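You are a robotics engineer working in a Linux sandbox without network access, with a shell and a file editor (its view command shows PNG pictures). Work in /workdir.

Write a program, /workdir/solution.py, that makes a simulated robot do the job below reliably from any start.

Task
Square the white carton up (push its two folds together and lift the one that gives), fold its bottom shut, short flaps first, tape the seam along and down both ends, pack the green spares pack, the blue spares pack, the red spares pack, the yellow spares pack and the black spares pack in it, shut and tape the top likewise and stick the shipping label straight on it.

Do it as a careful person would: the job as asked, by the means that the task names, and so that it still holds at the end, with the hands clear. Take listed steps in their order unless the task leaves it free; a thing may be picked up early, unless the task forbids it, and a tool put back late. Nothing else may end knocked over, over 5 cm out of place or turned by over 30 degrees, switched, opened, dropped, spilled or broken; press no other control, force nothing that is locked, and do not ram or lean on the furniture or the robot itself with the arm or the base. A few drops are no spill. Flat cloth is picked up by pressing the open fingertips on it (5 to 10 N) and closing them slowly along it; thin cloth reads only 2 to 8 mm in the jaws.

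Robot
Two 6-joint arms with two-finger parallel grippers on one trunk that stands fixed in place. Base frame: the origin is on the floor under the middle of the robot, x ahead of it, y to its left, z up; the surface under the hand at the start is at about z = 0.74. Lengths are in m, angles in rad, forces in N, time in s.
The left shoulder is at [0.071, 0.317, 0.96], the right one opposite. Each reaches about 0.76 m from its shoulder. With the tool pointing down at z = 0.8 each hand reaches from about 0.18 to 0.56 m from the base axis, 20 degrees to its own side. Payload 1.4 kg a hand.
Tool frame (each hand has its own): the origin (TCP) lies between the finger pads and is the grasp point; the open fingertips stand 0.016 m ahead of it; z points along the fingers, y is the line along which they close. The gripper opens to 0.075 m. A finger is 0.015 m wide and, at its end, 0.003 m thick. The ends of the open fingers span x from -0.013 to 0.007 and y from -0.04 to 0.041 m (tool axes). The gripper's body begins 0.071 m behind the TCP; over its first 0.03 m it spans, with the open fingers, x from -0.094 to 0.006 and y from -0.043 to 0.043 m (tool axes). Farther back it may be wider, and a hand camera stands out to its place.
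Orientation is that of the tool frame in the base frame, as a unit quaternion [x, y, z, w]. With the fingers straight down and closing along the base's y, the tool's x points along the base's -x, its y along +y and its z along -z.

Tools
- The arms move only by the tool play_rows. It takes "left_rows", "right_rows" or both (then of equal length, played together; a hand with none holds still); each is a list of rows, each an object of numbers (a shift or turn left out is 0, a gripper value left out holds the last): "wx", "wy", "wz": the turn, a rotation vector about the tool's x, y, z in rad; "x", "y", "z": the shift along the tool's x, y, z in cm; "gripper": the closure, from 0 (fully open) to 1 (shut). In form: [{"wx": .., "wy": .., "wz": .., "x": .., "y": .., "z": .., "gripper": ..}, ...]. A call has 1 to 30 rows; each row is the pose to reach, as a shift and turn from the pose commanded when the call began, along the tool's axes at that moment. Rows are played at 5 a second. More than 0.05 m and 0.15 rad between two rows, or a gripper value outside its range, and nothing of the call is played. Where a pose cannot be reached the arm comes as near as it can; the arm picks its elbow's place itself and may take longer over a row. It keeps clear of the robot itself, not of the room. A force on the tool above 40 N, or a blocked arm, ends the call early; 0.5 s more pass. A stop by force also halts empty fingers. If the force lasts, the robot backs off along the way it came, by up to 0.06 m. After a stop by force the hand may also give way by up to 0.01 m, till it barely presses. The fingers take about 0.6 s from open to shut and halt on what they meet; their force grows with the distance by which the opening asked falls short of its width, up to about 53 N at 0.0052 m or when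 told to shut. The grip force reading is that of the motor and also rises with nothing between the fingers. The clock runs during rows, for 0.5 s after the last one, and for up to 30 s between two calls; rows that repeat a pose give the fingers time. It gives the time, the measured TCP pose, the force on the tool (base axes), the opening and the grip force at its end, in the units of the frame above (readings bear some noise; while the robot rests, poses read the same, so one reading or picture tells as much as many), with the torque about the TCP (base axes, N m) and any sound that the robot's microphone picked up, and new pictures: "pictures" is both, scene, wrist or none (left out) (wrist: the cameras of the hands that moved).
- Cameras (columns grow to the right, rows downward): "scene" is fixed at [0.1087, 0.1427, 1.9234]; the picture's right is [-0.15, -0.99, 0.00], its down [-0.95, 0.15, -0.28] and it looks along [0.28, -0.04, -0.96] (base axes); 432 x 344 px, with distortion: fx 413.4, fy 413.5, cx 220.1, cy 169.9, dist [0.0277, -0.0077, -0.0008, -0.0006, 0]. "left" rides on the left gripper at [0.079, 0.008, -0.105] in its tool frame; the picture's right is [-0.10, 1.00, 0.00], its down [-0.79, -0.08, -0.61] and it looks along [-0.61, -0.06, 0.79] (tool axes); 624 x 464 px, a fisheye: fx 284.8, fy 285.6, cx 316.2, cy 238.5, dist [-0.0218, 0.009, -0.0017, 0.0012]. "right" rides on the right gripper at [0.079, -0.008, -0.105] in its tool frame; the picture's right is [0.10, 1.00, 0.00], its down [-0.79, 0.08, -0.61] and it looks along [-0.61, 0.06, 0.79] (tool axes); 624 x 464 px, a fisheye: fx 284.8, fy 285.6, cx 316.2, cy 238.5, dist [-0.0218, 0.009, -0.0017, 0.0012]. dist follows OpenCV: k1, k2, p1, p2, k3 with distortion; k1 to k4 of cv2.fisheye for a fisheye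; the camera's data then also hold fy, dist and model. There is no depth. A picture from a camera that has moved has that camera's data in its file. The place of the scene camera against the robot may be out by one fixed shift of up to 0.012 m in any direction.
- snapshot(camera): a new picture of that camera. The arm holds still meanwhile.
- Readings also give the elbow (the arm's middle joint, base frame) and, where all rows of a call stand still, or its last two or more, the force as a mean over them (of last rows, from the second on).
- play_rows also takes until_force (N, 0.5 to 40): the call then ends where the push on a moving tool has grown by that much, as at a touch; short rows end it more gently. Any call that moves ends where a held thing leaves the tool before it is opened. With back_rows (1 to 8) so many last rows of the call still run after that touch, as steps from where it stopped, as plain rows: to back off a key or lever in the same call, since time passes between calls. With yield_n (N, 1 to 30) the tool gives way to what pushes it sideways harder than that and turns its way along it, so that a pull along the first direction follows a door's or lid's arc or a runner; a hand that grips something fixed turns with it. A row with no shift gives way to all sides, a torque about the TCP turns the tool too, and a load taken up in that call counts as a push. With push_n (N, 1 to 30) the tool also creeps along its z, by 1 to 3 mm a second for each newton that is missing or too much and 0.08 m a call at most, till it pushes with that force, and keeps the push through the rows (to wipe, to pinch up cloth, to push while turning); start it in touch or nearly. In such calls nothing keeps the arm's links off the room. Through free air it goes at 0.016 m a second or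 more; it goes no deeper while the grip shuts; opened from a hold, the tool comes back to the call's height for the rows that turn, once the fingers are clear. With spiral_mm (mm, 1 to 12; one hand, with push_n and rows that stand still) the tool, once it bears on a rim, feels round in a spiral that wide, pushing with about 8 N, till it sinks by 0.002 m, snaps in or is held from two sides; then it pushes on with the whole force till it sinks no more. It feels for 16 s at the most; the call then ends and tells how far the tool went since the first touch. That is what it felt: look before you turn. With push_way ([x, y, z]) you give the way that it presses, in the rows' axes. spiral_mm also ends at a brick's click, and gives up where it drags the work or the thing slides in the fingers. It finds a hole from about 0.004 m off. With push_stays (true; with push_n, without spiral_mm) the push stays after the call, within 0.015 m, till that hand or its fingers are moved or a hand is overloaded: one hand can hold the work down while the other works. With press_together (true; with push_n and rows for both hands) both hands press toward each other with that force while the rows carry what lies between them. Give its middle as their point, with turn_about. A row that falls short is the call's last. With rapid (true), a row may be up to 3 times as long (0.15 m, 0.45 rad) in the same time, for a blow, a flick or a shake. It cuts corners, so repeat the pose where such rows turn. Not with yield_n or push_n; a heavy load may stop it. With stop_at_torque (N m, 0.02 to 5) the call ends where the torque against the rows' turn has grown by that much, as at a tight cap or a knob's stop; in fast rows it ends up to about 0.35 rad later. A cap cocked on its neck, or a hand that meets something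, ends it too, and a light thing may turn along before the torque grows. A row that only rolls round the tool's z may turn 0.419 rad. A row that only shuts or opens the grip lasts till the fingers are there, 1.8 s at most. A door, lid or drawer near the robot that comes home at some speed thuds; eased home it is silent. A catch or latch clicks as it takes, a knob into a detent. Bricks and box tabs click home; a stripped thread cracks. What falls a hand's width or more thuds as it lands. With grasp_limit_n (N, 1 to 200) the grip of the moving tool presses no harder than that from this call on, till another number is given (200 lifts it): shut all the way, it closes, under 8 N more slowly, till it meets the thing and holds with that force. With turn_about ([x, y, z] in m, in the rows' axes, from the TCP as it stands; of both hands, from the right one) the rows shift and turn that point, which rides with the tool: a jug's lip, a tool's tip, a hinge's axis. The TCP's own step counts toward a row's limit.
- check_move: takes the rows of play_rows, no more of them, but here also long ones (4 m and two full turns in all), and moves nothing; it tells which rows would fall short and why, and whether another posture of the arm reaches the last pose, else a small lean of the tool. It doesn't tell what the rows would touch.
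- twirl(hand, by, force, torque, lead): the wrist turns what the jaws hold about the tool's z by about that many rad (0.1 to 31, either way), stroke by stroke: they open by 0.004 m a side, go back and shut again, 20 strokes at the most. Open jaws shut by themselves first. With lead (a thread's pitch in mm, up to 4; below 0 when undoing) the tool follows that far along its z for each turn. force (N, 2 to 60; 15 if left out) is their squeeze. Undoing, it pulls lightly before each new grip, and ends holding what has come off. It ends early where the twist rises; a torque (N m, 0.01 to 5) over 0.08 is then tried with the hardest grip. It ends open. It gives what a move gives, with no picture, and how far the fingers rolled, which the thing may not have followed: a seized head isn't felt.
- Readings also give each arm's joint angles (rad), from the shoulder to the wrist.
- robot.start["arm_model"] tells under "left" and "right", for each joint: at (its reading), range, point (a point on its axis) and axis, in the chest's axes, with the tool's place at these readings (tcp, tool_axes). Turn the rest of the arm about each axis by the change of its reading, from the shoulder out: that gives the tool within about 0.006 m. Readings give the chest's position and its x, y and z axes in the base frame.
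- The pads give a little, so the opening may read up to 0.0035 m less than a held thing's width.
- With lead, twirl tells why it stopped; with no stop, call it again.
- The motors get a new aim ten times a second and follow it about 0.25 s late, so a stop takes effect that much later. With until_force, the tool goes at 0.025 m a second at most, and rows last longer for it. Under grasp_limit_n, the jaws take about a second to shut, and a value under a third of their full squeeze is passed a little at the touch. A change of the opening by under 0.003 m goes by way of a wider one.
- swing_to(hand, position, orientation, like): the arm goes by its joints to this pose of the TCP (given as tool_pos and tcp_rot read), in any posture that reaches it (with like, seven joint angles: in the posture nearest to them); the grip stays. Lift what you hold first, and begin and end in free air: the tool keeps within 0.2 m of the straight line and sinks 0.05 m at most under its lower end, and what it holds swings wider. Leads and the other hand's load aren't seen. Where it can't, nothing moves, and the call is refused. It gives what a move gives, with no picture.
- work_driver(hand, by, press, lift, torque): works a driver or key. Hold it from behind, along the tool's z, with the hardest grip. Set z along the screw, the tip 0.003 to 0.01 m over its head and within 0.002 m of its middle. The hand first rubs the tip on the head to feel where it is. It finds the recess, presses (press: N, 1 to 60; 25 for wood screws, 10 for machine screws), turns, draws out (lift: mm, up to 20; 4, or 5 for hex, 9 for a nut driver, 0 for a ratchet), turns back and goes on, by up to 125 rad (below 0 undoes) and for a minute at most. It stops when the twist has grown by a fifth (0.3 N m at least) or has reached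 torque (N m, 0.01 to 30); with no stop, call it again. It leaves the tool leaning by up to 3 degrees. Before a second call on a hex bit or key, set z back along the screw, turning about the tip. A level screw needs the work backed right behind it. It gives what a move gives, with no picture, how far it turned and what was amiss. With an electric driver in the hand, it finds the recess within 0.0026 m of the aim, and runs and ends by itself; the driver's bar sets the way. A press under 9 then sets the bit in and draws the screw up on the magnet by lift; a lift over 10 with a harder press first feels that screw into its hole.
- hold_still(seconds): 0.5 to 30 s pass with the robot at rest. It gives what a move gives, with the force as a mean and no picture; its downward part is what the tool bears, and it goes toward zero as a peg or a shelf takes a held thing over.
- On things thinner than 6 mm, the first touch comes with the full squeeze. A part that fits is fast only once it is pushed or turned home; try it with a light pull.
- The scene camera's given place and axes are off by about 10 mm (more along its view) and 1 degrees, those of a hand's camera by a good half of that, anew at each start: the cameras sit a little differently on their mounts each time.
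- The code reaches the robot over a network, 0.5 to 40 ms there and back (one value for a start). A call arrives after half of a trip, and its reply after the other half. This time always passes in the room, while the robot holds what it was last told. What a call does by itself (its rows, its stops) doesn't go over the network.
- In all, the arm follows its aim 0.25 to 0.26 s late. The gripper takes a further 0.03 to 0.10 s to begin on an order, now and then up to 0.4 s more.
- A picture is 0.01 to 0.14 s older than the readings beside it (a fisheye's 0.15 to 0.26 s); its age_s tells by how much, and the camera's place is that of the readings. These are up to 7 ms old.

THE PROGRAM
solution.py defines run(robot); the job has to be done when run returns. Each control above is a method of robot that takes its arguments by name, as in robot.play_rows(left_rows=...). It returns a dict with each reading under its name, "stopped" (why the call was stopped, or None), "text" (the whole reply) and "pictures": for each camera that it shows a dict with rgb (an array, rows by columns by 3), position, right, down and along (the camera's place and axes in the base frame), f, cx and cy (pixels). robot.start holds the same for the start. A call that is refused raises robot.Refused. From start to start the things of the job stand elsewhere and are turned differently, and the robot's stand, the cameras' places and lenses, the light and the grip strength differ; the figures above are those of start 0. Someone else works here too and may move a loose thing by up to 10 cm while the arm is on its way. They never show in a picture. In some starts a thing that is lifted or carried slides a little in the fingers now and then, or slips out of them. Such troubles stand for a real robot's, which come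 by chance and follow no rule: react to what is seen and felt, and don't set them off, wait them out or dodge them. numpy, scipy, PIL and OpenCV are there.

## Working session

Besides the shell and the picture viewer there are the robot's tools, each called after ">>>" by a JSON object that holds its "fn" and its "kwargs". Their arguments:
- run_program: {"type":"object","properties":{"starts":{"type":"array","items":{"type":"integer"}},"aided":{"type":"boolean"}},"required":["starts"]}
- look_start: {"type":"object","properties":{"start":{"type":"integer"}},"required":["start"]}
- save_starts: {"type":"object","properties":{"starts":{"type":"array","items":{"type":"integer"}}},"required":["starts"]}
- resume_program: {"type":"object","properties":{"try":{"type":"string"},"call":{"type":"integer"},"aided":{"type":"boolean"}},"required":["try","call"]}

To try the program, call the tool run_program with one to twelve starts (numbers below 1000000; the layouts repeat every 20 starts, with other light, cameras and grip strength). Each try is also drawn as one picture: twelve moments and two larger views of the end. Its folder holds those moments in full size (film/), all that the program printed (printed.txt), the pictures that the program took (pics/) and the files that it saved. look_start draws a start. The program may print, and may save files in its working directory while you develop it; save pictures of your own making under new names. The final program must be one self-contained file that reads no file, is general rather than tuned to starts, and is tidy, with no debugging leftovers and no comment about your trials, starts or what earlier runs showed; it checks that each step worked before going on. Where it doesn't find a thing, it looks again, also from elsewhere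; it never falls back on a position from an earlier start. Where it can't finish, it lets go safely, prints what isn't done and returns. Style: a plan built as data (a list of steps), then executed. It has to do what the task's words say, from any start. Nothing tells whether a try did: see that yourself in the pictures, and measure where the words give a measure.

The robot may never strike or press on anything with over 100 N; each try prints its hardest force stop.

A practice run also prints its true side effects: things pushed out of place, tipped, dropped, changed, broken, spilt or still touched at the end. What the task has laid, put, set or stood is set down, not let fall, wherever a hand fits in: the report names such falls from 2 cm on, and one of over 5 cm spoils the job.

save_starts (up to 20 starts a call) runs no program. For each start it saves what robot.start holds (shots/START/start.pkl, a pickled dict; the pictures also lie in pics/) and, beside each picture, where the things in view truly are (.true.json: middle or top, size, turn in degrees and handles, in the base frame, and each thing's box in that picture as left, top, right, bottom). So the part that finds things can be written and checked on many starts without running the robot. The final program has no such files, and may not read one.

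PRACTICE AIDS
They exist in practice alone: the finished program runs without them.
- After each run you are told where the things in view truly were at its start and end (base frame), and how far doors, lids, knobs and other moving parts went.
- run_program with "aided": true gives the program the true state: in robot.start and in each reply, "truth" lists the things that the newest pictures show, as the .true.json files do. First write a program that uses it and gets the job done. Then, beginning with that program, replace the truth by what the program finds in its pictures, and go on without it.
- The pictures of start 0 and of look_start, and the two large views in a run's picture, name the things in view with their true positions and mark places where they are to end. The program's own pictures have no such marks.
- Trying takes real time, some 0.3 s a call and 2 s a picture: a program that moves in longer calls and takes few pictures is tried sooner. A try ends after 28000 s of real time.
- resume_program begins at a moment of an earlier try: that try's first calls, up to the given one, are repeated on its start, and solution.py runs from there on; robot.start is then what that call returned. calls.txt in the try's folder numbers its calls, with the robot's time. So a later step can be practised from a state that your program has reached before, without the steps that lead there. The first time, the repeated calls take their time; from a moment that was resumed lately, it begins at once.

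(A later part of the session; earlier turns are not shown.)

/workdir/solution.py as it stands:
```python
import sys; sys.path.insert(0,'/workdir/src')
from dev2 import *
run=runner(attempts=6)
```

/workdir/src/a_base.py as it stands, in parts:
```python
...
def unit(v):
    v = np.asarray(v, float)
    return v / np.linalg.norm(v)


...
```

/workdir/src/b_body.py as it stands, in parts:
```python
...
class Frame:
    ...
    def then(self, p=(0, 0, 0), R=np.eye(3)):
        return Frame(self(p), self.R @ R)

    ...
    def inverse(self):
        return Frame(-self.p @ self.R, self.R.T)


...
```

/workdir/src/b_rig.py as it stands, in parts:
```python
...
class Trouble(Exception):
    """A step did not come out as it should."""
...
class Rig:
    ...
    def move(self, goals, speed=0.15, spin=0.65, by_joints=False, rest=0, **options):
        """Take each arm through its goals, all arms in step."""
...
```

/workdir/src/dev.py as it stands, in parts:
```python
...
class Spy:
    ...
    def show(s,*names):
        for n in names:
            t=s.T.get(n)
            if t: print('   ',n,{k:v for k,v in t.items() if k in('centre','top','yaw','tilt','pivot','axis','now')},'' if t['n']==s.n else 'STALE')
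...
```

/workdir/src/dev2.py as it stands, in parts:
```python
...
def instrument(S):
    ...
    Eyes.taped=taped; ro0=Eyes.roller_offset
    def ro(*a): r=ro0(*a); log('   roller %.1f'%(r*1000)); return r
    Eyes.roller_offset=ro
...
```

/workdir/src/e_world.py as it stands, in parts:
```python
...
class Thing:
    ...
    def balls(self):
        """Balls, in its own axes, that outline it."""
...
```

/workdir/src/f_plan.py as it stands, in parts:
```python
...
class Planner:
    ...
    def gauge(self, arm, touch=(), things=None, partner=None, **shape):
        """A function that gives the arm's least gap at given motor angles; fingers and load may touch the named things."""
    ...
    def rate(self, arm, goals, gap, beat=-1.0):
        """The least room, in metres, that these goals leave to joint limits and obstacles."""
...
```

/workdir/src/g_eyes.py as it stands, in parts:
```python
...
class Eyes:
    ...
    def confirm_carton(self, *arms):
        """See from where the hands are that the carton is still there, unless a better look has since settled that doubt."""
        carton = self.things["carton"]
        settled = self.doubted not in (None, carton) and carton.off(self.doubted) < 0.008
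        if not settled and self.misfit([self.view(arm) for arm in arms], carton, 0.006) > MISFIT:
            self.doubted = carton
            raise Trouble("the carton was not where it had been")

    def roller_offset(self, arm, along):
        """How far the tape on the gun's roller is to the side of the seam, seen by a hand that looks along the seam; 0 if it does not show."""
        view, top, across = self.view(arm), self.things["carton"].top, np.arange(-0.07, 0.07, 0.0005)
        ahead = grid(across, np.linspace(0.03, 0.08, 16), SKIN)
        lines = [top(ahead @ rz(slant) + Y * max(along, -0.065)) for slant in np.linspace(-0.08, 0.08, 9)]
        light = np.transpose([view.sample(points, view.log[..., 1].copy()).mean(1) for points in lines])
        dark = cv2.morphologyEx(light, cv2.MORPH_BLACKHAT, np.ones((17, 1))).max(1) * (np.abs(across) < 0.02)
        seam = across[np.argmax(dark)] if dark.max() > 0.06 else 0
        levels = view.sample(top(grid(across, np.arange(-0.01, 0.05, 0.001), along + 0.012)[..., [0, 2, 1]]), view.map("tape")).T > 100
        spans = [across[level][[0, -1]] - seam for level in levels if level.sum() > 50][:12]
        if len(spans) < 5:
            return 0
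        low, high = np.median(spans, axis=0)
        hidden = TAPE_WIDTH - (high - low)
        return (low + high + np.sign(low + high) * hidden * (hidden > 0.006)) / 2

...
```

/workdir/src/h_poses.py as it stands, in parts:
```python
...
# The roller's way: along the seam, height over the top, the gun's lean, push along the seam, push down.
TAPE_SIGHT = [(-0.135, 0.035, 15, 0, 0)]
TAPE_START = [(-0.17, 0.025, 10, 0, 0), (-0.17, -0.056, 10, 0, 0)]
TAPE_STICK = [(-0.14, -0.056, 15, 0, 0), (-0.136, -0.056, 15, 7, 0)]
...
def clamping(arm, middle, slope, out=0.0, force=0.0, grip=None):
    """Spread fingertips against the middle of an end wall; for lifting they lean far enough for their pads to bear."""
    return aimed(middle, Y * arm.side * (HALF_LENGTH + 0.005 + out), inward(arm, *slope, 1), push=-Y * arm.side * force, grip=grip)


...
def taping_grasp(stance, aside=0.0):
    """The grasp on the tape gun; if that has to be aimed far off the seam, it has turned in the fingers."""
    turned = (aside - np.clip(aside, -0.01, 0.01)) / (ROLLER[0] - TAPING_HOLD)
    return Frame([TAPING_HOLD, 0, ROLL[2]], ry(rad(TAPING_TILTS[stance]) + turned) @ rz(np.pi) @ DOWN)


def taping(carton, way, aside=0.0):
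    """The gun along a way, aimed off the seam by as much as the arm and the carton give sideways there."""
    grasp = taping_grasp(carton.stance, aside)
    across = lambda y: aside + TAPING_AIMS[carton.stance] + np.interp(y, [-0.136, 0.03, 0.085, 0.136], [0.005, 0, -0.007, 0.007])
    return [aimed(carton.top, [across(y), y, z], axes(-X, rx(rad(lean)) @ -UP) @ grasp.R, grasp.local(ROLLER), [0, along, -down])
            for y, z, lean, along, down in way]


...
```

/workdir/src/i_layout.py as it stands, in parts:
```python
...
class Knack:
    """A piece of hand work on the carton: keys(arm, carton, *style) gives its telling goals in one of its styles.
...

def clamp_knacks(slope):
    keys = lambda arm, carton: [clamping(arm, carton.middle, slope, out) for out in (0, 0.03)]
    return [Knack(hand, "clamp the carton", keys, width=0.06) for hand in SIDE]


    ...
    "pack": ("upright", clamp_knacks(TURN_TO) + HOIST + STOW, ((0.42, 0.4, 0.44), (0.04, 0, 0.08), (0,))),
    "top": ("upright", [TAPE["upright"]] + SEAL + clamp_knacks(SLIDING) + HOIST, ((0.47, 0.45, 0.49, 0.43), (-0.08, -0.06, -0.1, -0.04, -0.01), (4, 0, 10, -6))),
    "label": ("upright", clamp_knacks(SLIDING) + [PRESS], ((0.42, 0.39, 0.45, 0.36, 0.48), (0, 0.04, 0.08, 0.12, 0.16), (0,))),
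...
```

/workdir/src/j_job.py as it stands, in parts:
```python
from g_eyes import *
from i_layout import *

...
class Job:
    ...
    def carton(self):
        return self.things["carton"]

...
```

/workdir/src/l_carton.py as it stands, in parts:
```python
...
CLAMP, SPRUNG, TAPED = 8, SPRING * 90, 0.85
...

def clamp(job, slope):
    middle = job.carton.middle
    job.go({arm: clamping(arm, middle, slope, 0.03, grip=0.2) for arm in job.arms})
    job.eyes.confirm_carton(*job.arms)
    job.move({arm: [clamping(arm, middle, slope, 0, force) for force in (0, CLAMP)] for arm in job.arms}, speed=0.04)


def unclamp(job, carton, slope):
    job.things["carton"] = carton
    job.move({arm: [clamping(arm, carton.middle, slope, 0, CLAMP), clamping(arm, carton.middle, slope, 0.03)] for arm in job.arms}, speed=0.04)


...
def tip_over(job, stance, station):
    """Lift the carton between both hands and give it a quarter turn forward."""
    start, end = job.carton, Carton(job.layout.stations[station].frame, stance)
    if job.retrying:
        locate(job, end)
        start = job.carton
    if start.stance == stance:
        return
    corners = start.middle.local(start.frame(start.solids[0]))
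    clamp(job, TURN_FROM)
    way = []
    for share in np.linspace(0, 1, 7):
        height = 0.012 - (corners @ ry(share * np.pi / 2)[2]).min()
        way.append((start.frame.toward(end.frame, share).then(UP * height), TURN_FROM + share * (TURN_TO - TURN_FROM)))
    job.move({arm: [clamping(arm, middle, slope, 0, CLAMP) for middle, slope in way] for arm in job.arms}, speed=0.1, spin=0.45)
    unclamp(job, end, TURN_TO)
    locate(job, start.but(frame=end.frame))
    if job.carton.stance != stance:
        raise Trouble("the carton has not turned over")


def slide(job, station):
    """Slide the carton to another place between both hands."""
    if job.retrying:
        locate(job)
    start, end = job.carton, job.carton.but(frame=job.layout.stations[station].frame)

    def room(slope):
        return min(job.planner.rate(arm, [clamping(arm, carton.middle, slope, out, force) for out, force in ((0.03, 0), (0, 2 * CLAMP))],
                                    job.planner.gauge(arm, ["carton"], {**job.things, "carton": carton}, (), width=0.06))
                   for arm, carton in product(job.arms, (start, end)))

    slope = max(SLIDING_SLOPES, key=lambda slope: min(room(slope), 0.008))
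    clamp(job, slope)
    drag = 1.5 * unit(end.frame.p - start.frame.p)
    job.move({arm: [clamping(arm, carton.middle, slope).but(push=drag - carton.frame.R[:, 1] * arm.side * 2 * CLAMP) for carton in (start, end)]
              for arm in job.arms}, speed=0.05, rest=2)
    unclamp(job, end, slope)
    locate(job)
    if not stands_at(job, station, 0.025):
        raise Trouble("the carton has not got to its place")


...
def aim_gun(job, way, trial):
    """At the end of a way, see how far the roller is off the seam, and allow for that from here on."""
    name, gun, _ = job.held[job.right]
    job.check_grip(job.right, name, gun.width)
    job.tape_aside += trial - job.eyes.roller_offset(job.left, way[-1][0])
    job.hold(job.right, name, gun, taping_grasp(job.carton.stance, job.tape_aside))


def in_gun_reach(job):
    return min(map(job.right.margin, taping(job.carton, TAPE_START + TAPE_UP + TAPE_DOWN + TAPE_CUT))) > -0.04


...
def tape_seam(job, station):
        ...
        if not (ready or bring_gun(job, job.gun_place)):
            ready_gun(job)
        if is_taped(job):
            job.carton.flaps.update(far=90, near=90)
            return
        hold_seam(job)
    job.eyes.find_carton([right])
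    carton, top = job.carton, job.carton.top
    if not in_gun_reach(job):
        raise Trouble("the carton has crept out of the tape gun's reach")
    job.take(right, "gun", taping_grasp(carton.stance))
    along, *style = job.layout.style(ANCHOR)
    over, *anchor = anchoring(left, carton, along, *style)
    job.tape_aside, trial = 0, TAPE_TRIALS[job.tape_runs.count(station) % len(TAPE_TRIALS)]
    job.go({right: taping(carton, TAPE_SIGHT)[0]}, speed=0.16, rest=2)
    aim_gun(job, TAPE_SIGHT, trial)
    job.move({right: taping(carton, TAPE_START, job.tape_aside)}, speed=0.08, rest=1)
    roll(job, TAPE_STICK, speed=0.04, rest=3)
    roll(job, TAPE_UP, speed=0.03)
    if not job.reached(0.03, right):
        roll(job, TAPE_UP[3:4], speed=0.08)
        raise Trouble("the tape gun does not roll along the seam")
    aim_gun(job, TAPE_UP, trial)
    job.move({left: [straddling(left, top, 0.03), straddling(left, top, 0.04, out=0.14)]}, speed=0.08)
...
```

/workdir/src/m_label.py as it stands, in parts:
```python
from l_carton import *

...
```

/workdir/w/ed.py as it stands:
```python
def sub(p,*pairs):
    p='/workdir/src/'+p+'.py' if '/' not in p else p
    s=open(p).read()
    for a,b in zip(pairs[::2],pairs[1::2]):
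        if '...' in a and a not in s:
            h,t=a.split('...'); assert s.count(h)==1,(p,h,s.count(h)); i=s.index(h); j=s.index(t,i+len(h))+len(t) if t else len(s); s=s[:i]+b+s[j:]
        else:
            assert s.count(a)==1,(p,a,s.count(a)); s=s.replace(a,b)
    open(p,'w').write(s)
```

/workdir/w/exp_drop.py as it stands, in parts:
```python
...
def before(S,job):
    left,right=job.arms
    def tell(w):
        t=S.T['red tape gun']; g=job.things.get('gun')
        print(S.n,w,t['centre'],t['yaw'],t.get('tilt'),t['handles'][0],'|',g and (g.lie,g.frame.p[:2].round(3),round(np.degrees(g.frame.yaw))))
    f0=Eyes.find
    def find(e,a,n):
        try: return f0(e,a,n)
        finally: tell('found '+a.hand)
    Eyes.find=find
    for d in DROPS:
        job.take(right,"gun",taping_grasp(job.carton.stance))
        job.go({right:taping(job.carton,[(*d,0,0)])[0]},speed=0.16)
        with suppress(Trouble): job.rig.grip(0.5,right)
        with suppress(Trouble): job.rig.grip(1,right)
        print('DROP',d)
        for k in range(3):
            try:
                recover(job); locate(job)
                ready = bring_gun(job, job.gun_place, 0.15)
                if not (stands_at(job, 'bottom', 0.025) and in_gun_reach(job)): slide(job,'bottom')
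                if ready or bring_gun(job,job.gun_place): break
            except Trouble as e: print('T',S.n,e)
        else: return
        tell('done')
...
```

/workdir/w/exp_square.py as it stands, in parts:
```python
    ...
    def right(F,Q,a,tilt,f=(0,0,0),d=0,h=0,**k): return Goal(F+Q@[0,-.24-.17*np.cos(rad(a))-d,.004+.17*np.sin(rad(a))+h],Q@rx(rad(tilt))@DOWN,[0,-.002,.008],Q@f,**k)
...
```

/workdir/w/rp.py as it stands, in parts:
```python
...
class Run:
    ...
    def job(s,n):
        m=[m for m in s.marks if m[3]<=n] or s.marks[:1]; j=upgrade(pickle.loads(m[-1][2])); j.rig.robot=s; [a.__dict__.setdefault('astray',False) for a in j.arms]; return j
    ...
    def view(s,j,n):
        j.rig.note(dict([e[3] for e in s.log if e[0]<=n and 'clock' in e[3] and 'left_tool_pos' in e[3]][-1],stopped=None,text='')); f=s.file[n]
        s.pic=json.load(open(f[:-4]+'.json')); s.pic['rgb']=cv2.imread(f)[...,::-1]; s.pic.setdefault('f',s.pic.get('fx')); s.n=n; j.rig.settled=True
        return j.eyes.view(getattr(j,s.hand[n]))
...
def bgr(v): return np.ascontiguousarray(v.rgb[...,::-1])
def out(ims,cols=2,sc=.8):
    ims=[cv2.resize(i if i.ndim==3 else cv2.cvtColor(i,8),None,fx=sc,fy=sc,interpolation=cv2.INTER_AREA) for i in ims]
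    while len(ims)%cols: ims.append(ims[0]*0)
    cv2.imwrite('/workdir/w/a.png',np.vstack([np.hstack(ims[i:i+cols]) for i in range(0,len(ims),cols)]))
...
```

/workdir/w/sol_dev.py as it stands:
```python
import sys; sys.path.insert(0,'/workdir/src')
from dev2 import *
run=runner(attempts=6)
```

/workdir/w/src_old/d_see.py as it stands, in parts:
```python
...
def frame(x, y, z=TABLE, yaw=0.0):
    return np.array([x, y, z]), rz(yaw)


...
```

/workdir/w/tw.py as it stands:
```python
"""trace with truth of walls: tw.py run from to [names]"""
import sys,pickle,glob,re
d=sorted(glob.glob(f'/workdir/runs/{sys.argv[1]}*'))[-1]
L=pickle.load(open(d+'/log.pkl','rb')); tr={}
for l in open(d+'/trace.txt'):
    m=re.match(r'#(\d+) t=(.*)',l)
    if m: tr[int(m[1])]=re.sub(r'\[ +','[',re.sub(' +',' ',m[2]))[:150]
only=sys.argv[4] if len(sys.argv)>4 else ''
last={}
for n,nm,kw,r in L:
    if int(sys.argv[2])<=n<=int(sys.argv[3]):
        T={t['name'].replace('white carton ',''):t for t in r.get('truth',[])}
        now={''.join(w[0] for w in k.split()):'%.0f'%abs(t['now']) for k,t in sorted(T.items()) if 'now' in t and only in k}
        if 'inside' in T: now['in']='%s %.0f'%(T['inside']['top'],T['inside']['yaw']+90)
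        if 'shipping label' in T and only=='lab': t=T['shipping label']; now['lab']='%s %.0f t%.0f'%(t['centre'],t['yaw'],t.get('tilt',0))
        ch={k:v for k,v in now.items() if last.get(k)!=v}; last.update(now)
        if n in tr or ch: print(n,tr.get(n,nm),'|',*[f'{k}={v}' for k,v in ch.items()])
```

```bash
cd /workdir/w; python - <<'E'
from ed import *
sub('i_layout','''def clamp_knacks(slope):
    keys = lambda arm, carton: [clamping(arm, carton.middle, slope, out) for out in (0, 0.03)]
    return [Knack(hand, "clamp the carton", keys, width=0.06) for hand in SIDE]''',
'''def clamp_knacks(*slopes):
    keys = lambda arm, carton, slope: [clamping(arm, carton.middle, slope, out) for out in (0, 0.03)]
    return [Knack(hand, "clamp the carton", keys, zip(slopes), 0.06) for hand in SIDE]''',
'''SEAL + clamp_knacks(SLIDING) + HOIST, ((0.47, 0.45, 0.49, 0.43), (-0.08, -0.06, -0.1, -0.04, -0.01), (4, 0, 10, -6))),''',
'''SEAL + clamp_knacks(*SLIDING_SLOPES) + HOIST,
            ((0.47, 0.45, 0.49, 0.43), (-0.11, -0.1, -0.08, -0.06, -0.04, -0.01), (0, 4, 10, -6))),''')
sub('l_carton','''def slide(job, station):''','''def slide(job, station, turn=0):''',
'''job.carton.but(frame=job.layout.stations[station].frame)

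    def room''','''job.carton.but(frame=job.layout.stations[station].frame.then(R=rz(rad(turn))))

    def room''',
'''def in_gun_reach(job):
    return min(map(job.right.margin, taping(job.carton, TAPE_START + TAPE_UP + TAPE_DOWN + TAPE_CUT))) > -0.04''',
'''def in_gun_reach(job, margin):
    return min(map(job.right.margin, taping(job.carton, TAPE_START + TAPE_UP + TAPE_DOWN + TAPE_CUT))) > margin''',
'''and in_gun_reach(job)):
            slide(job, station)''','''and in_gun_reach(job, 0.04)):
            slide(job, station, 4)''',
'''    if not in_gun_reach(job):''','''    if not in_gun_reach(job, -0.04):''',
'''    job.tape_aside += trial - job.eyes.roller_offset(job.left, way[-1][0])
''','''    offset = job.eyes.roller_offset(job.left, way[-1][0])
    if way is TAPE_SIGHT and (offset is None or abs(offset) > 0.035):
        job.right.burden = np.r_[job.right.burden, taping_grasp(job.carton.stance, -0.1).inverse().balls(gun.balls())]
        raise Trouble("the tape gun has turned in the fingers")
    job.tape_aside += trial - (offset or 0)
''')
sub('g_eyes','''looks along the seam; 0 if it does not show."""''','''looks along the seam; None if it does not show."""''',
'''        if len(spans) < 5:
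            return 0
''','''        if len(spans) < 5:
            return None
''')
sub('dev2',"log('   roller %.1f'%(r*1000))","log('   roller',r and round(r*1000,1))")
E
cat ro.py; cat ../src/m_label.py
```

```text
from rp import *
import re
from multiprocessing import Pool
def cases(name):
    R=Run(name); out=[]
    L=open(R.d+'/trace.txt').read().split('\n')
    for i,l in enumerate(L):
        if 'roller' in l:
            n=int(re.match(r'#(\d+)',L[i-1]).group(1)); s=min(k for k in R.file if k>n); out.append((s,'roll:' in L[i-1]))
    return R,out
def true_x(T):
    g=T['red tape gun']; I=T['inside']; top=standing(*I['top'][:2],rad(wrap(I['yaw']+90,180)),0.926 if I['top'][2]>.85 else .843)
    h,c=top.local(g['handles'][0]),top.local(g['centre']); v=unit(c-h); a=np.arctan2(v[1],-v[2])+rad(10.4)
    return (h+.232*np.array([v[0],np.sin(a),-np.cos(a)])+.03*np.array([0,np.cos(a),np.sin(a)]))[0]
def one(name):
    R,cs=cases(name); o=name
    for s,late in cs:
        j=R.job(s); v=R.view(j,s)
        o+=' %d:%.0f/%.0f/%.0f'%(s,1000*j.eyes.roller_offset(j.left,(TAPE_UP if late else TAPE_SIGHT)[-1][0]),1000*true_x(R.truth(s)),1000*true_x(R.truth(s+(9 if late else 2))))
    return o
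if __name__=='__main__':
    for o in Pool(4).map(one,[os.path.basename(d) for a in sys.argv[1:] for d in sorted(glob.glob(f'/workdir/runs/{a}*'))]): print(o)
from l_carton import *


def peel_label(job):
    """Peel the label off its feeder by its free end."""
    right = job.right
    job.rest(job.left)
    knack, gun = label_knack(job.things["feeder"]), job.things["gun"]
    rooms = [job.layout.try_knack(knack, job.carton, {**job.things, "gun": gun.moved(frame)})[0] for frame in (gun.frame, job.gun_home)]
    if rooms[0] < min(rooms[1], knack.enough) - 0.002:
        return_gun(job)
    job.eyes.find(right, "feeder")
    tilt, *hold = job.layout.style(knack)
    offered = offered_label(job.things["feeder"])
    before, *pinch = label_pinching(offered, tilt, *hold)
    job.go({right: before})
    shut, job.label_hold = pinch[-1], hold
    right.burden = np.c_[Frame(shut.p, shut.R).local(shut.spot + DANGLING_LABEL @ offered.R.T), np.full(len(DANGLING_LABEL), 0.02)]
    job.move({right: pinch}, speed=0.03, rest=3)
    job.move({right: label_holding(offered, LABEL_PEEL, tilt, *hold)}, speed=0.03)


def take_label(job):
    """See that the label comes into the right hand; where it is too thin to be felt, the bare feeder tells."""
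    if not job.holds_label():
        peel_label(job)
    if not job.holds_label() or job.right.width < 0.0001 and job.eyes.label_offered(job.right):
        job.right.burden, job.label_hold = NOTHING, None
        raise Trouble("the label is not in the right hand")


def spread_label(job):
    """Lay the held label lengthwise on the near half of the top, its free end first, and pin it there while the hand lets go."""
    (left, right), hold = job.arms, job.label_hold
    job.go({right: label_holding(label_place(job.carton.top), LABEL_LAY, LABEL_TILT, *hold)[0]}, speed=0.15)
    job.eyes.find_carton([left])
    place = label_place(job.carton.top)
    job.move({right: label_holding(place, LABEL_LAY, LABEL_TILT, *hold)}, speed=0.04)
    right.burden, job.label_hold = NOTHING, None
    pin = lambda *style: [dabbing(left, place(X * 0.025), style, up, grip=1) for up in (0.04, 0)]
    over, on = pin(*job.planner.choose(left, "pin the label", DAB_STYLES, pin, touch=["carton"], width=0))
    job.go({left: over})
    job.move({left: [on, on.but(push=-6 * UP)]}, speed=0.05)
    job.move({right: label_holding(place, [(0, 0.005)], LABEL_TILT, *hold, 0.011)}, rest=2)
    job.move({right: label_holding(place, [(-0.04, 0.007)], LABEL_TILT, *hold, 0.011)}, speed=0.02)
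    job.move({right: right.goal.but(UP * 0.05)})
    job.move({left: [on, over]}, speed=0.05)


def lay_label(job):
    """See that the label comes to lie on the carton."""
    if job.holds_label():
        spread_label(job)
    job.eyes.label_slant(locate(job))


def press_label(job):
    """Press the label down all over."""
    left = job.left
    if job.retrying:
        locate(job)
    top, dab = job.carton.top, ((0.02, 0), (0, 0), (0, 10), (0, 10), (0, 0), (0.02, 0))
    job.go({left: label_pressing(left, top, 0.045, 0.04)})
    job.move({left: [label_pressing(left, top, along, *key) for along in np.linspace(0.045, -0.045, 6) for key in dab]}, speed=0.06)
    if abs(job.eyes.label_slant(locate(job))) > 8:
        print("Not done: the shipping label is stuck on, but not straight.")
```

```bash
cd /workdir/w; sed -i 's/1000\*j.eyes.roller_offset(j.left,(TAPE_UP if late else TAPE_SIGHT)\[-1\]\[0\])/1000*np.array(j.eyes.roller_offset(j.left,(TAPE_UP if late else TAPE_SIGHT)[-1][0]),float)/' ro.py; python ro.py 105 110; python tw.py 110_start102 312 356 zzz | cut -c1-150; grep "^== 1[12]" ../runs/110_start102/trace.txt | cut -c1-200
```

```text
105_start100 239:-7/-6/-2 245:3/-1/5 518:-9/-8/2 524:4/2/3
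105_start101 250:-14/-11/-2 256:3/0/1 475:-11/-9/2 481:2/3/-2
105_start102
105_start103 231:-5/-5/-3 237:4/-0/0 505:-2/-2/-1 511:1/0/3
105_start104 258:-3/-1/-3 264:1/-0/1 475:-8/-5/6 481:5/9/4
105_start105 238:0/4/5 244:1/1/-5 451:-1/2/4 457:1/3/-1
105_start106 255:-3/3/1 261:3/3/-0 482:-10/-8/3 488:1/0/5
105_start107 270:-0/1/0 276:0/-2/1 502:-9/-6/5 508:6/6/2
105_start88 239:1/4/1 245:0/1/4 528:-6/-1/9 534:4/4/2
105_start95 230:-14/-13/1 236:6/5/9
110_start102 263:-6/-5/-1 269:3/-1/-2
110_start103 235:nan/82/82 241:nan/86/136
110_start105 240:3/7/2 246:1/-2/-9 470:-10/-11/0 476:6/4/2
110_start108 240:-2/4/4 246:4/-0/-5 485:-6/-2/5 491:4/3/1
110_start109
110_start110 329:-13/-9/-1 335:4/-0/-2 580:-14/-10/6 586:7/3/-6
110_start111 293:-1/5/2 299:0/-1/-3 505:-13/-13/3 511:4/6/7
110_start112 288:-1/1/0 294:2/1/-1 532:-7/2/12 538:8/15/2
110_start113 238:nan/-2/-6 244:-1/-4/-4 452:-11/-7/5 458:5/6/2
110_start95 216:-13/-12/-1 222:6/4/5 457:8/9/4 463:6/6/0
314 622 rest:36 R e[-1 2 0] F[1 1 -1] w59.8 m0.16  |
316 628 take:68 L e[1 -1 2] F[-5 -4 0] w74.9 m0.31  |
319 631 take:70 L e[-1 -1 1] F[-3 -2 1] w74.9 m0.32  |
320 633 take:72 L e[-1 0 0] F[-4 -2 2] w51.6 m0.32  |
321 634 take:75 L e[1 1 -1] F[1 0 -4] w51.6 m0.32  |
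323 639 stow:239 R e[-2 0 -2] F[0 1 2] w59.8 m0.17  |
327 646 rest:36 R e[0 1 0] F[0 0 -1] w59.8 m0.16  |
329 651 stow:242 L e[0 -1 -1] F[5 -4 1] w51.6 m0.09  |
330 655 stow:244 L e[-2 0 0] F[0 0 1] w51.6 m0.10  |
331 656 stow:251 L e[0 -1 -1] F[0 0 1] w59.5 m0.10  |
332 659 stow:253 L e[4 -1 0] F[-3 2 -2] w59.5 m0.09  |
333 664 take:68 L e[1 -1 0] F[-1 0 2] w73.7 m0.78  |
336 666 take:70 L e[0 -2 0] F[-1 0 2] w73.7 m1.04  |
337 668 take:72 L e[0 0 0] F[0 -1 2] w48.2 m1.04  |
338 670 take:75 L e[1 1 1] F[2 4 -2] w47.8 m0.93  |
340 675 stow:239 R e[-2 2 -3] F[-3 2 0] w59.8 m0.31  |
344 681 rest:36 R e[0 1 0] F[-1 -1 -2] w59.8 m0.16  |
346 689 stow:242 L e[1 -1 1] F[-4 1 -2] w47.8 m0.38  |
347 693 stow:244 L e[-4 -1 17] F[-9 6 37] w48.0 m0.88  |
348 695 stow:253 L e[4 -2 0] F[-2 2 -2] w48.0 m0.38  |
349 701 put:91 L e[1 1 1] F[0 0 3] w48.0 m0.93  |
350 703 put:93 L e[6 6 11] F[-4 -1 23] w47.8 m1.04  |
351 704 put:96 L e[0 1 -1] F[-2 -4 1] w73.9 m1.04  |
352 706 put:97 L e[2 3 0] F[0 1 -1] w73.9 m0.80  |
353 709 rest:36 L e[2 1 0] F[2 1 1] w73.9 m0.16  |
354 713 is_stowed:218 L e[-3 0 -1] F[-4 0 -1] w73.9 m0.32  |
356 snapshot | in=[0.445, 0.081, 0.748] -1
== 11 stand the carton on its bottom  box(-47 +1 -0.7) lab(+1 -1 -0.2)blu(+2 +7 -2.1)yel(+1 +4 +0.1)gre(-0 +4 +0.0)red(+1 -2 -1.0)bla(+1 -0 -1.0) gun(-2 -2 +0.8) btf=1 bw=91 ftf=0 lbf=90 ltf=0 lw=89 r
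== 12 pack the green spares pack  box(-43 +4 +0.4) lab(+1 -1 -0.2)blu(+2 +7 -2.1)yel(+1 +4 +0.1)red(+1 -2 -1.0)bla(+1 -0 -1.0) gun(-2 -2 +0.8) bbf=90 btf=1 bw=91 fbf=90 ftf=0 lbf=90 ltf=0 lw=89 rtf=0 
```

```bash
cd /workdir/w; cat > ro2.py <<'E'
from rp import *
ims=[]
for name,n in (('110_start113',238),('110_start112',288)):
    R=Run(name); j=R.job(n); v=R.view(j,n); ims+=[bgr(v)[232:,156:468],v.map('tape')[232:,156:468]]
out(ims,2,2)
E
python ro2.py
```

```text
(no output)
```

View /workdir/w/a.png

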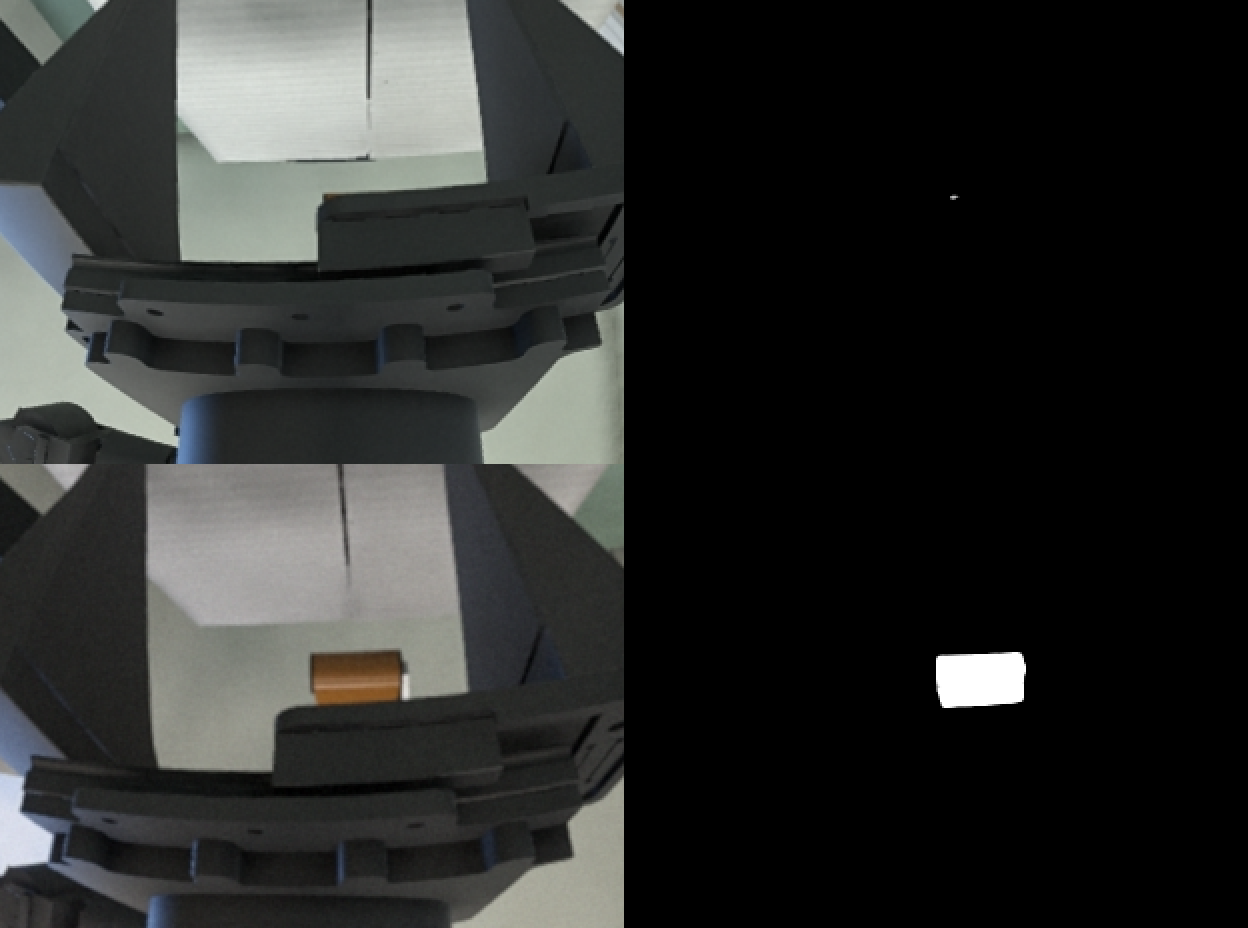

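```bash
cd /workdir/w; python - <<'E'
from ed import *
sub('g_eyes','np.arange(-0.01, 0.05, 0.001), along','np.arange(0.003, 0.04, 0.001), along')
E
python ro.py 105 110 | cut -c5-
python - <<'E'
from ed import *
sub('h_poses','''TAPE_SIGHT = [(-0.135, 0.035, 15, 0, 0)]
TAPE_START = [(-0.17, 0.025, 10, 0, 0), (-0.17''','''TAPE_SIGHT = [(-0.16, 0.045, 15, 0, 0), (-0.158, 0.012, 15, 0, 0)]
TAPE_START = [(-0.17, 0.01, 10, 0, 0), (-0.17''')
sub('l_carton','''    job.go({right: taping(carton, TAPE_SIGHT)[0]}, speed=0.16, rest=2)
''','''    job.go({right: taping(carton, TAPE_SIGHT)[0]}, speed=0.16)
    job.move({right: taping(carton, TAPE_SIGHT)[1]}, speed=0.08, rest=2)
''')
E
cat ../src/b_rig.py
```

```text
start100 239:-7/-6/-2 245:3/-1/5 518:-9/-8/2 524:4/2/3
start101 250:-14/-11/-2 256:3/0/1 475:-11/-9/2 481:2/3/-2
start102
start103 231:-5/-5/-3 237:4/-0/0 505:-2/-2/-1 511:1/0/3
start104 258:-3/-1/-3 264:2/-0/1 475:-8/-5/6 481:5/9/4
start105 238:0/4/5 244:2/1/-5 451:-1/2/4 457:1/3/-1
start106 255:-3/3/1 261:4/3/-0 482:-10/-8/3 488:1/0/5
start107 270:-0/1/0 276:1/-2/1 502:-9/-6/5 508:7/6/2
start88 239:1/4/1 245:2/1/4 528:-6/-1/9 534:4/4/2
start95 230:-14/-13/1 236:8/5/9
start102 263:-6/-5/-1 269:3/-1/-2
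start103 235:nan/82/82 241:nan/86/136
start105 240:3/7/2 246:0/-2/-9 470:-10/-11/0 476:6/4/2
start108 240:-2/4/4 246:4/-0/-5 485:-6/-2/5 491:4/3/1
start109
start110 329:-13/-9/-1 335:4/-0/-2 580:-14/-10/6 586:6/3/-6
start111 293:-1/5/2 299:1/-1/-3 505:-13/-13/3 511:6/6/7
start112 288:-1/1/0 294:2/1/-1 532:-7/2/12 538:10/15/2
start113 238:nan/-2/-6 244:-1/-4/-4 452:-12/-7/5 458:7/6/2
start95 216:-13/-12/-1 222:8/4/5 457:8/9/4 463:7/6/0
from a_base import *

STIFFNESS = np.array([250.0, 250.0, 250.0, 12.0, 12.0, 10.0])
STICTION = rad([0.08, 0.2, 0.2, 0.45, 0.55, 0.45])
NOTHING = np.zeros((0, 4))
JAWS = 0.075


def opening(closure):
    return JAWS * (1 - closure)


def closure_for(width):
    return float(np.clip(1 - width / JAWS, 0, 1))


class Trouble(Exception):
    """A step did not come out as it should."""


class Goal:
    """A tool pose, given by where a point of the tool is to be, with the push it gives there and the closure."""

    def __init__(self, spot, R, point=(0, 0, 0), push=(0, 0, 0), grip=None):
        self.spot, self.R, self.grip = np.array(spot, float), R, grip
        self.point, self.push = np.array(point, float), np.array(push, float)
        self.p = self.spot - R @ self.point

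    def but(self, shift=(0, 0, 0), **changes):
        return Goal(**{"spot": self.spot + shift, "R": self.R, "point": self.point, "push": self.push, **changes})

    def toward(self, other, share):
        mix = lambda a, b: a + share * (b - a)
        return Goal(mix(self.p + self.R @ other.point, other.spot), self.R @ turned(share * rotvec(self.R.T @ other.R)),
                    other.point, mix(self.push, other.push), other.grip)


class Arm:
    """One arm: how its readings are off, what it carries, what it was last told and in what postures it came too near the body."""

    def __init__(self, hand, reply):
        self.hand, self.side = hand, SIDE[hand]
        self.errors = np.zeros(15)
        self.load, self.burden = None, NOTHING
        self.drag = np.zeros(6)
        self.read(reply)
        self.told, self.astray, self.refused = None, True, []
        self.aim = self.q
        self.goal = Goal(*self.pose())
        camera, (p, R) = reply["pictures"][hand], self.reading
        self.eye = R.T @ (camera["position"] - p), R.T @ axes(camera["along"], camera["right"])

    def read(self, reply):
        self.reading = np.array(reply[self.hand + "_tool_pos"]), Rot.from_quat(reply[self.hand + "_tcp_rot"]).as_matrix()
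        self.q = joints_for(self.hand, *self.reading)[0]
        self.width = reply[self.hand + "_gripper_width"]

    def pose(self, q=None, errors=None):
        """Where the tool truly is at these motor angles."""
        errors = self.errors if errors is None else errors
        P, R = arm_points(self.hand, (self.q if q is None else q) + errors[:6])
        return P[4] + errors[6:9], R

    def camera(self, q, errors=None):
        errors = self.errors if errors is None else errors
        p, R = self.pose(q, errors)
        return p + R @ (self.eye[0] + errors[9:12]), R @ self.eye[1] @ turned(errors[12:])

    def where(self, point=TIP):
        p, R = self.pose()
        return p + R @ point

    def motors(self, goal):
        """Motor angles for a goal, and their least margin to a limit."""
        q, spare = joints_for(self.hand, goal.p - self.errors[6:9], goal.R)
        q = q - self.errors[:6]
        return q, min(np.min(q - Q_LOW), np.min(Q_HIGH - q), spare)

    def margin(self, goal):
        return self.motors(goal)[1]

    def strain(self, q, goal):
        """How far the joints give under the load and a goal's push."""
        torque = joint_torques(self.hand, q + self.errors[:6], goal.point, goal.push)
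        if self.load:
            torque = torque + joint_torques(self.hand, q + self.errors[:6], self.load[1], UP * self.load[0])
        return torque / STIFFNESS

    def order(self, goal):
        """The pose to ask for, so that the soft joints come to rest at the goal."""
        q, margin = self.motors(goal)
        if margin < -0.06:
            raise Trouble(f"the {self.hand} hand does not reach {goal.spot.round(3)}")
        self.drag = np.clip(self.drag + 3 * (q - self.aim), -STICTION, STICTION)
        self.aim = q
        P, R = arm_points(self.hand, np.clip(q + self.strain(q, goal) + self.drag, Q_LOW - 0.01, Q_HIGH + 0.01))
        return P[4], R


def subdivided(start, steps):
    """These steps (a pose for each arm), with more in between where one is too long for a row."""
    rows = []
    for before, now in zip([start] + steps, steps):
        n = int(1 + max(max(np.linalg.norm(now[arm].p - before[arm].p) / 0.049, np.linalg.norm(rotvec(before[arm].R.T @ now[arm].R)) / 0.147) for arm in now))
        rows += [{arm: before[arm].toward(now[arm], (i + 1) / n) for arm in now} for i in range(n)]
    return rows


class Rig:
    """Both arms, moved by goals in the base frame."""

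    def __init__(self, robot):
        self.robot, self.last, self.settled = robot, robot.start, True
        self.left, self.right = self.arms = [Arm(hand, robot.start) for hand in SIDE]

    def other(self, arm):
        return self.right if arm is self.left else self.left

    def note(self, reply):
        """Take in a reply; gives the row at which card merely slid out from between the fingers, which is no trouble."""
        self.last, self.settled = reply, False
        why = reply["stopped"] or "".join(re.findall(r"the arm would meet [^;]*", reply["text"])[:1])
        for arm in self.arms:
            arm.read(reply)
            short = f"{arm.hand} hand out of reach" in reply["text"]
            arm.astray |= bool(why) or short
            arm.refused += [arm.q] * (short and "body" in why)
        slip = re.search(r"(\d*) \((\w+) hand\): the held thing left", why)
        if slip and not getattr(self, slip[2]).load:
            return max(int(slip[1] or 1), 1)
        if why:
            for arm in self.arms:
                arm.told, arm.aim, arm.goal = None, arm.q, Goal(*arm.pose())
            raise Trouble("the move was stopped: " + why)

    def regain(self, arms):
        """Rows start from the pose last commanded: where that is not known, command the one last told outright, or else the present one."""
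        for arm in self.arms[::-1] * 4:
            if arm.astray and (arm.told or arm in arms):
                poses = [arm.told] * bool(arm.told) + [(arm.reading[0] + UP * 0.002, arm.reading[1])]
                arm.told, arm.astray = arm.reading, False
                for p, R in poses:
                    with suppress(self.robot.Refused):
                        self.note(self.robot.swing_to(hand=arm.hand, position=p.tolist(), orientation=Rot.from_matrix(R).as_quat().tolist()))
                        arm.told = p, R
                        break

    def between(self, arm, a, b, share, by_joints):
        goal = a.toward(b, share)
        if by_joints and share < 1:
            qa, qb = arm.motors(a)[0], arm.motors(b)[0]
            p, R = arm.pose(qa + share * (qb - qa))
            goal = Goal(p + R @ goal.point, R, goal.point, goal.push, goal.grip)
        return goal

    def move(self, goals, speed=0.15, spin=0.65, by_joints=False, rest=0, **options):
        """Take each arm through its goals, all arms in step."""
        goals = {arm: [arm.goal] + (g if isinstance(g, list) else [g]) for arm, g in goals.items()}
        paths = {arm: [] for arm in goals}
        for k in range(1, max(map(len, goals.values()))):
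            legs = {arm: (g[min(k - 1, len(g) - 1)], g[min(k, len(g) - 1)]) for arm, g in goals.items()}
            seconds = 0.2
            for arm, leg in legs.items():
                probe = [self.between(arm, *leg, share, by_joints) for share in np.linspace(0, 1, 7 if by_joints else 2)]
                for a, b in zip(probe, probe[1:]):
                    seconds = max(seconds, (len(probe) - 1) * max(np.linalg.norm(b.p - a.p) / speed, np.linalg.norm(rotvec(a.R.T @ b.R)) / spin))
            n = int(np.ceil(5 * seconds - 1e-6))
            for arm, leg in legs.items():
                paths[arm] += [self.between(arm, *leg, (i + 1) / n, by_joints) for i in range(n)]
        self.play({arm: path + path[-1:] * rest for arm, path in paths.items()}, **options)

    def play(self, paths, **options):
        """Play goals as rows."""
        self.regain(paths)
        steps = [{arm: Goal(*arm.order(goal), grip=goal.grip) for arm, goal in zip(paths, goals)} for goals in zip(*paths.values())]
        steps = subdivided({arm: Goal(*arm.told) for arm in paths}, steps)
        while steps:
            rows = {arm.hand + "_rows": [] for arm in paths}
            count = 0
            for step in steps[:30]:
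                turns = {arm: rotvec(arm.told[1].T @ step[arm].R) for arm in paths}
                if max(map(np.linalg.norm, turns.values())) > 2.6:
                    break
                count += 1
                for arm, goal in step.items():
                    values = [*(100 * arm.told[1].T @ (goal.p - arm.told[0])), *turns[arm]] + [goal.grip] * (goal.grip is not None)
                    rows[arm.hand + "_rows"].append(dict(zip(("x", "y", "z", "wx", "wy", "wz", "gripper"), map(float, values))))
            count = self.note(self.robot.play_rows(**rows, **options)) or count
            for arm, goal in steps[count - 1].items():
                arm.told = goal.p, goal.R
            self.regain(paths)
            steps = subdivided({arm: Goal(*arm.told) for arm in paths}, steps[count:])
        for arm, path in paths.items():
            arm.goal = path[-1].but()

    def wait(self, seconds):
        self.note(self.robot.hold_still(seconds=seconds))
        self.settled = True

    def settle(self):
        if not self.settled:
            self.wait(0.5)

    def grip(self, closure, *arms, **options):
        self.play({arm: [arm.goal.but(grip=closure)] for arm in arms}, **options)
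```

```bash
cd /workdir/w; python - <<'E'
from ed import *
sub('g_eyes','np.arange(0.003, 0.04, 0.001), along','np.arange(-0.003, 0.04, 0.001), along')
E
python dry2.py 12 9 15 13 | cut -c1-200; python build.py; python -m pyflakes ../solution.py 2>&1 | head; cp sol_dev.py ../solution.py
```

```text
12:p(44,3,-14) s(42,0,0) t(42,0,0) b(47,-8,4) p(44,8,0) t(47,-11,0) l(42,0,0) G(40,-40,-110) spare 0.036 DONE sim 904 calls 356 cpu 29
   slide:162 r box -0.003
9:p(34,23,-2) s(44,4,0) t(40,0,0) b(43,-6,4) p(44,8,0) t(47,-8,4) l(42,8,0) G(23,-19,-70) spare 0.023 DONE sim 869 calls 340 cpu 44
   unclamp:116 r hit -0.01; tape_seam:335 r hit -0.003; roll:281 r hit 0.0; clamp:111 l m -0.022; slide:162 l m -0.022; slide:162 r m 0.012; slide:162 r box 0.0; unclamp:116 r m 0.012; peel_label:16 r
15: [2 21s sim 12]p(41,30,-1) s(44,4,0) t(42,0,0) b(47,-4,10) p(44,8,0) t(47,-11,0) l(45,8,0) G(29,-19,-80) spare 0.021 DONE sim 868 calls 327 cpu 48
   slide:162 r box -0.021
13:p(35,4,20) s(40,0,0) t(42,0,0) b(45,-8,4) p(44,8,0) t(45,-10,0) l(42,0,0) G(26,-37,-100) spare 0.046 DONE sim 840 calls 333 cpu 25
   slide:162 r box -0.003; peel_label:16 r hit -0.009
lines 2490 longest 165 twice set() unused []
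python3.13: No module named pyflakes
```

```bash
cd /workdir/w; python - <<'E'
from ed import *
sub('l_carton','''def clamp(job, slope):
    middle = job.carton.middle
    job.go({arm: clamping(arm, middle, slope, 0.03, grip=0.2) for arm in job.arms})
    job.eyes.confirm_carton(*job.arms)
    job.move({arm: [clamping(arm, middle, slope, 0, force) for force in (0, CLAMP)] for arm in job.arms}, speed=0.04)


def unclamp(job, carton, slope):
    job.things["carton"] = carton
    job.move({arm: [clamping(arm, carton.middle, slope, 0, CLAMP), clamping(arm, carton.middle, slope, 0.03)] for arm in job.arms}, speed=0.04)
''','''def clamp(job, slopes):
    middle = job.carton.middle
    job.go({arm: clamping(arm, middle, slope, 0.03, grip=0.2) for arm, slope in slopes.items()})
    job.eyes.confirm_carton(*job.arms)
    job.move({arm: [clamping(arm, middle, slope, 0, force) for force in (0, CLAMP)] for arm, slope in slopes.items()}, speed=0.04)


def unclamp(job, carton, slopes):
    job.things["carton"] = carton
    job.move({arm: [clamping(arm, carton.middle, slope, *key) for key in ((0, CLAMP), (0.03, 0))] for arm, slope in slopes.items()}, speed=0.04)
''','    clamp(job, TURN_FROM)','    clamp(job, dict.fromkeys(job.arms, TURN_FROM))','unclamp(job, end, TURN_TO)','unclamp(job, end, dict.fromkeys(job.arms, TURN_TO))',
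'''    def room(slope):...    unclamp(job, end, slope)
''','''    def room(arm, slope):
        return min(job.planner.rate(arm, [clamping(arm, carton.middle, slope, *key) for key in ((0.03, 0), (0, 2 * CLAMP))],
                                    job.planner.gauge(arm, ["carton"], {**job.things, "carton": carton}, (), width=0.06)) for carton in (start, end))

    slopes = {arm: max(SLIDING_SLOPES, key=lambda slope: min(room(arm, slope), 0.008)) for arm in job.arms}
    clamp(job, slopes)
    drag = 1.5 * unit(end.frame.p - start.frame.p)
    job.move({arm: [clamping(arm, carton.middle, slope).but(push=drag - carton.frame.R[:, 1] * arm.side * 2 * CLAMP) for carton in (start, end)]
              for arm, slope in slopes.items()}, speed=0.05, rest=2)
    unclamp(job, end, slopes)
''')
E
cat dry2.py; sed -n 335p ../src/l_carton.py;  python dry2.py 9 | cut -c1-300
```

```text
"""dry run of the whole plan on surveyed layouts: dry2.py [-v] layouts..."""
import sys; sys.path[:0]=['/workdir/src','/workdir/w']
import os; os.environ['OMP_NUM_THREADS']=os.environ['OPENBLAS_NUM_THREADS']='1'
from dev2 import *
class Echo:
    class Refused(Exception): pass
    def __init__(s,start): s.start=start; s.r=dict(start); s.n=0
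    def play_rows(s,**kw):
        for h in SIDE:
            for w in kw.get(h+'_rows',[]):
                rows=kw[h+'_rows']
                if 'gripper' in w:
                    t=[f.f_locals['thing'].width for f,_ in traceback.walk_stack(sys._getframe()) if f.f_code.co_name=='take']
                    s.r[h+'_gripper_width']=max(opening(w['gripper']),t[0] if t else .0003 if 'label' in where() else .002)
        s.r['clock']+=len(rows)/5+.5; s.n+=1; return dict(s.r,stopped=None,heard='rip, snap')
    def swing_to(s,**k): return dict(s.r,stopped=None)
    def hold_still(s,seconds): s.r["clock"]+=seconds; return dict(s.r,stopped=None)
def read(a,r):
    if not hasattr(a,'aim'): return read0(a,r)
    a.q=a.aim; a.width=r[a.hand+'_gripper_width']
read0=Arm.read; Arm.read=read
Eyes.view=lambda e,a:None; Eyes.spot=lambda *a,**k:20; g_eyes.overturned=lambda n:[]; Eyes.misfit=lambda *a:0; Eyes.match_carton=lambda e,v,c,s:(99+(c.slant=={2:2,25:25}.get(e.things['carton'].slant,90)),c)
for n,v in(('taped',1),('label_slant',0),('roller_offset',0)): setattr(Eyes,n,lambda *a,v=v,**k:v)
play0=Rig.play
def play(g,paths,**k):
    P=J.planner
    for a,path in paths.items():
        hard=TRUNK+[b for n,t in J.things.items() if n!='carton' and not(where().split(':')[0] in('take','put','draw_near','peel_label','stow') and np.linalg.norm(t.frame.p[:2]-path[-1].p[:2])<.07+.1*('draw' in where() or 'label' in where())) for b in t.boxes()]
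        for i,G in list(enumerate(path))[::-2]:
            o=g.other(a); B=P.posed(a,G); C=Carton(J.carton.frame,J.carton.stance,shut=90) if 'carton' in J.things else None
            for kind,v,lim in(('m',a.margin(G),.04),('hit',box_gaps(B[2:],hard).min(),.008),('arms',ball_gaps(B,P.posed(o,paths[o][i] if o in paths else None)).min(),.006),('box',box_gaps(np.delete(B[:PALM_END],FINGERS,0)[2:],J.carton.boxes()).min() if where().split(':')[0] not in('tip_over','squeeze','stow','shift','unclamp','fold_short_flaps') else 1,.004),('table',(np.delete(B[:PALM_END],FINGERS,0)@[0,0,1,-1]).min()-TABLE,.008)):
                k_=(where(),a.hand[0]*(kind!='arms'),kind)
                if v<low.get(k_,lim): low[k_]=round(float(v),3)
    play0(g,paths,**k)
Rig.play=play
def setup(i):
    global J,low
    L=pickle.load(open('/workdir/w/layouts.pkl','rb'))[i]; E=Echo(pickle.load(open(f'/workdir/shots/{i}/start.pkl','rb'))); J=Job(E); low={}
    for n,p in L.items(): J.things[n]=t=Carton(None) if n=='carton' else make_pack(n) if n in PACKS else globals()['make_'+n](); t.frame=standing(*p)
    J.gun_home=J.things['gun'].frame
    return J,E
def draw(J):
    im=np.full((450,750,3),255,np.uint8); px=lambda p:np.int32(np.c_[(.8-p[:,1])*500,(.95-p[:,0])*500])
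    for b,c in zip(J.layout.reserved,px(J.layout.reserved)): cv2.circle(im,c.tolist(),int(b[3]*500),(230,230,230),-1)
    cv2.polylines(im,[cv2.convexHull(px(J.things['table'].frame(block([*2*HALF_TABLE,0]))))],1,(0,150,0))
    col={'green':(0,160,0),'blue':(255,0,0),'red':(0,0,255),'yellow':(0,200,200),'gun':(0,100,255)}
    for n,t in J.things.items():
        for f,w in((t.frame,2),(J.first[n],1)):
            for s in (Carton(None) if n=='carton' and w==1 else t).solids: cv2.polylines(im,[cv2.convexHull(px(f(s)))],1,col.get(n,(0,0,0)),w)
    return im
def one(i):
    J,E=setup(i); o=f'{i}:'; t0=time.time(); J.first={n:t.frame for n,t in J.things.items()}; what='stations'; im=None
    try:
        J.rest(*J.arms); J.layout.choose_stations(); J.layout.choose_station('label',{'gun':J.things['gun']},[label_knack(J.things['feeder'])])
        for k,(what,action,*args) in list(enumerate(PLAN))[2:]:
            t=time.time(); c=E.r['clock']; action(J,*args)
            if '-v' in sys.argv or time.time()-t>15: o+=f' [{k} {time.time()-t:.0f}s sim {E.r["clock"]-c:.0f}]'
            if action is make_room: im=draw(J); G=J.things['gun']; o+=' '.join(f'{n[0]}({c.frame.p[0]*100:.0f},{c.frame.p[1]*100:.0f},{np.degrees(c.frame.yaw):.0f})' for n,c in [*J.layout.stations.items(),('G',G)])+' spare %.3f'%J.layout.spare(G)
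        o+=' DONE'
    except Exception as e: o+=f'\n   FAIL {what}: {e!r} '+str([f'{f.name}:{f.lineno}' for f in traceback.extract_tb(sys.exc_info()[2])][1:5])
    cv2.imwrite(f'/tmp/lay{i:02d}.png',draw(J) if im is None else im)
    return o+f' sim {E.r["clock"]:.0f} calls {E.n} cpu {time.time()-t0:.0f}\n   '+'; '.join(f'{" ".join(k)} {v}' for k,v in low.items() if v<(.02 if k[2]=='m' else .004) and 'fold_long_flap:2' not in k[0]+k[2][:0] or k[2]=='m' and v<.02)
if __name__=='__main__':
    from multiprocessing import Pool
    ids=[int(a) for a in sys.argv[1:] if a[0]!='-'] or sorted(pickle.load(open('/workdir/w/layouts.pkl','rb')))
    for r in Pool(2).imap(one,ids): print(r,flush=True)
    roll(job, TAPE_STICK, speed=0.04, rest=3)
9:p(34,23,-2) s(44,4,0) t(40,0,0) b(43,-6,4) p(44,8,0) t(47,-8,4) l(42,8,0) G(23,-19,-70) spare 0.023 DONE sim 868 calls 340 cpu 39
   unclamp:116 r hit -0.01; tape_seam:334 r hit -0.003; roll:280 r hit 0.0; slide:161 r m 0.012; slide:161 r box 0.0; unclamp:116 r m 0.012; peel_label:16 r hit 0.001
```

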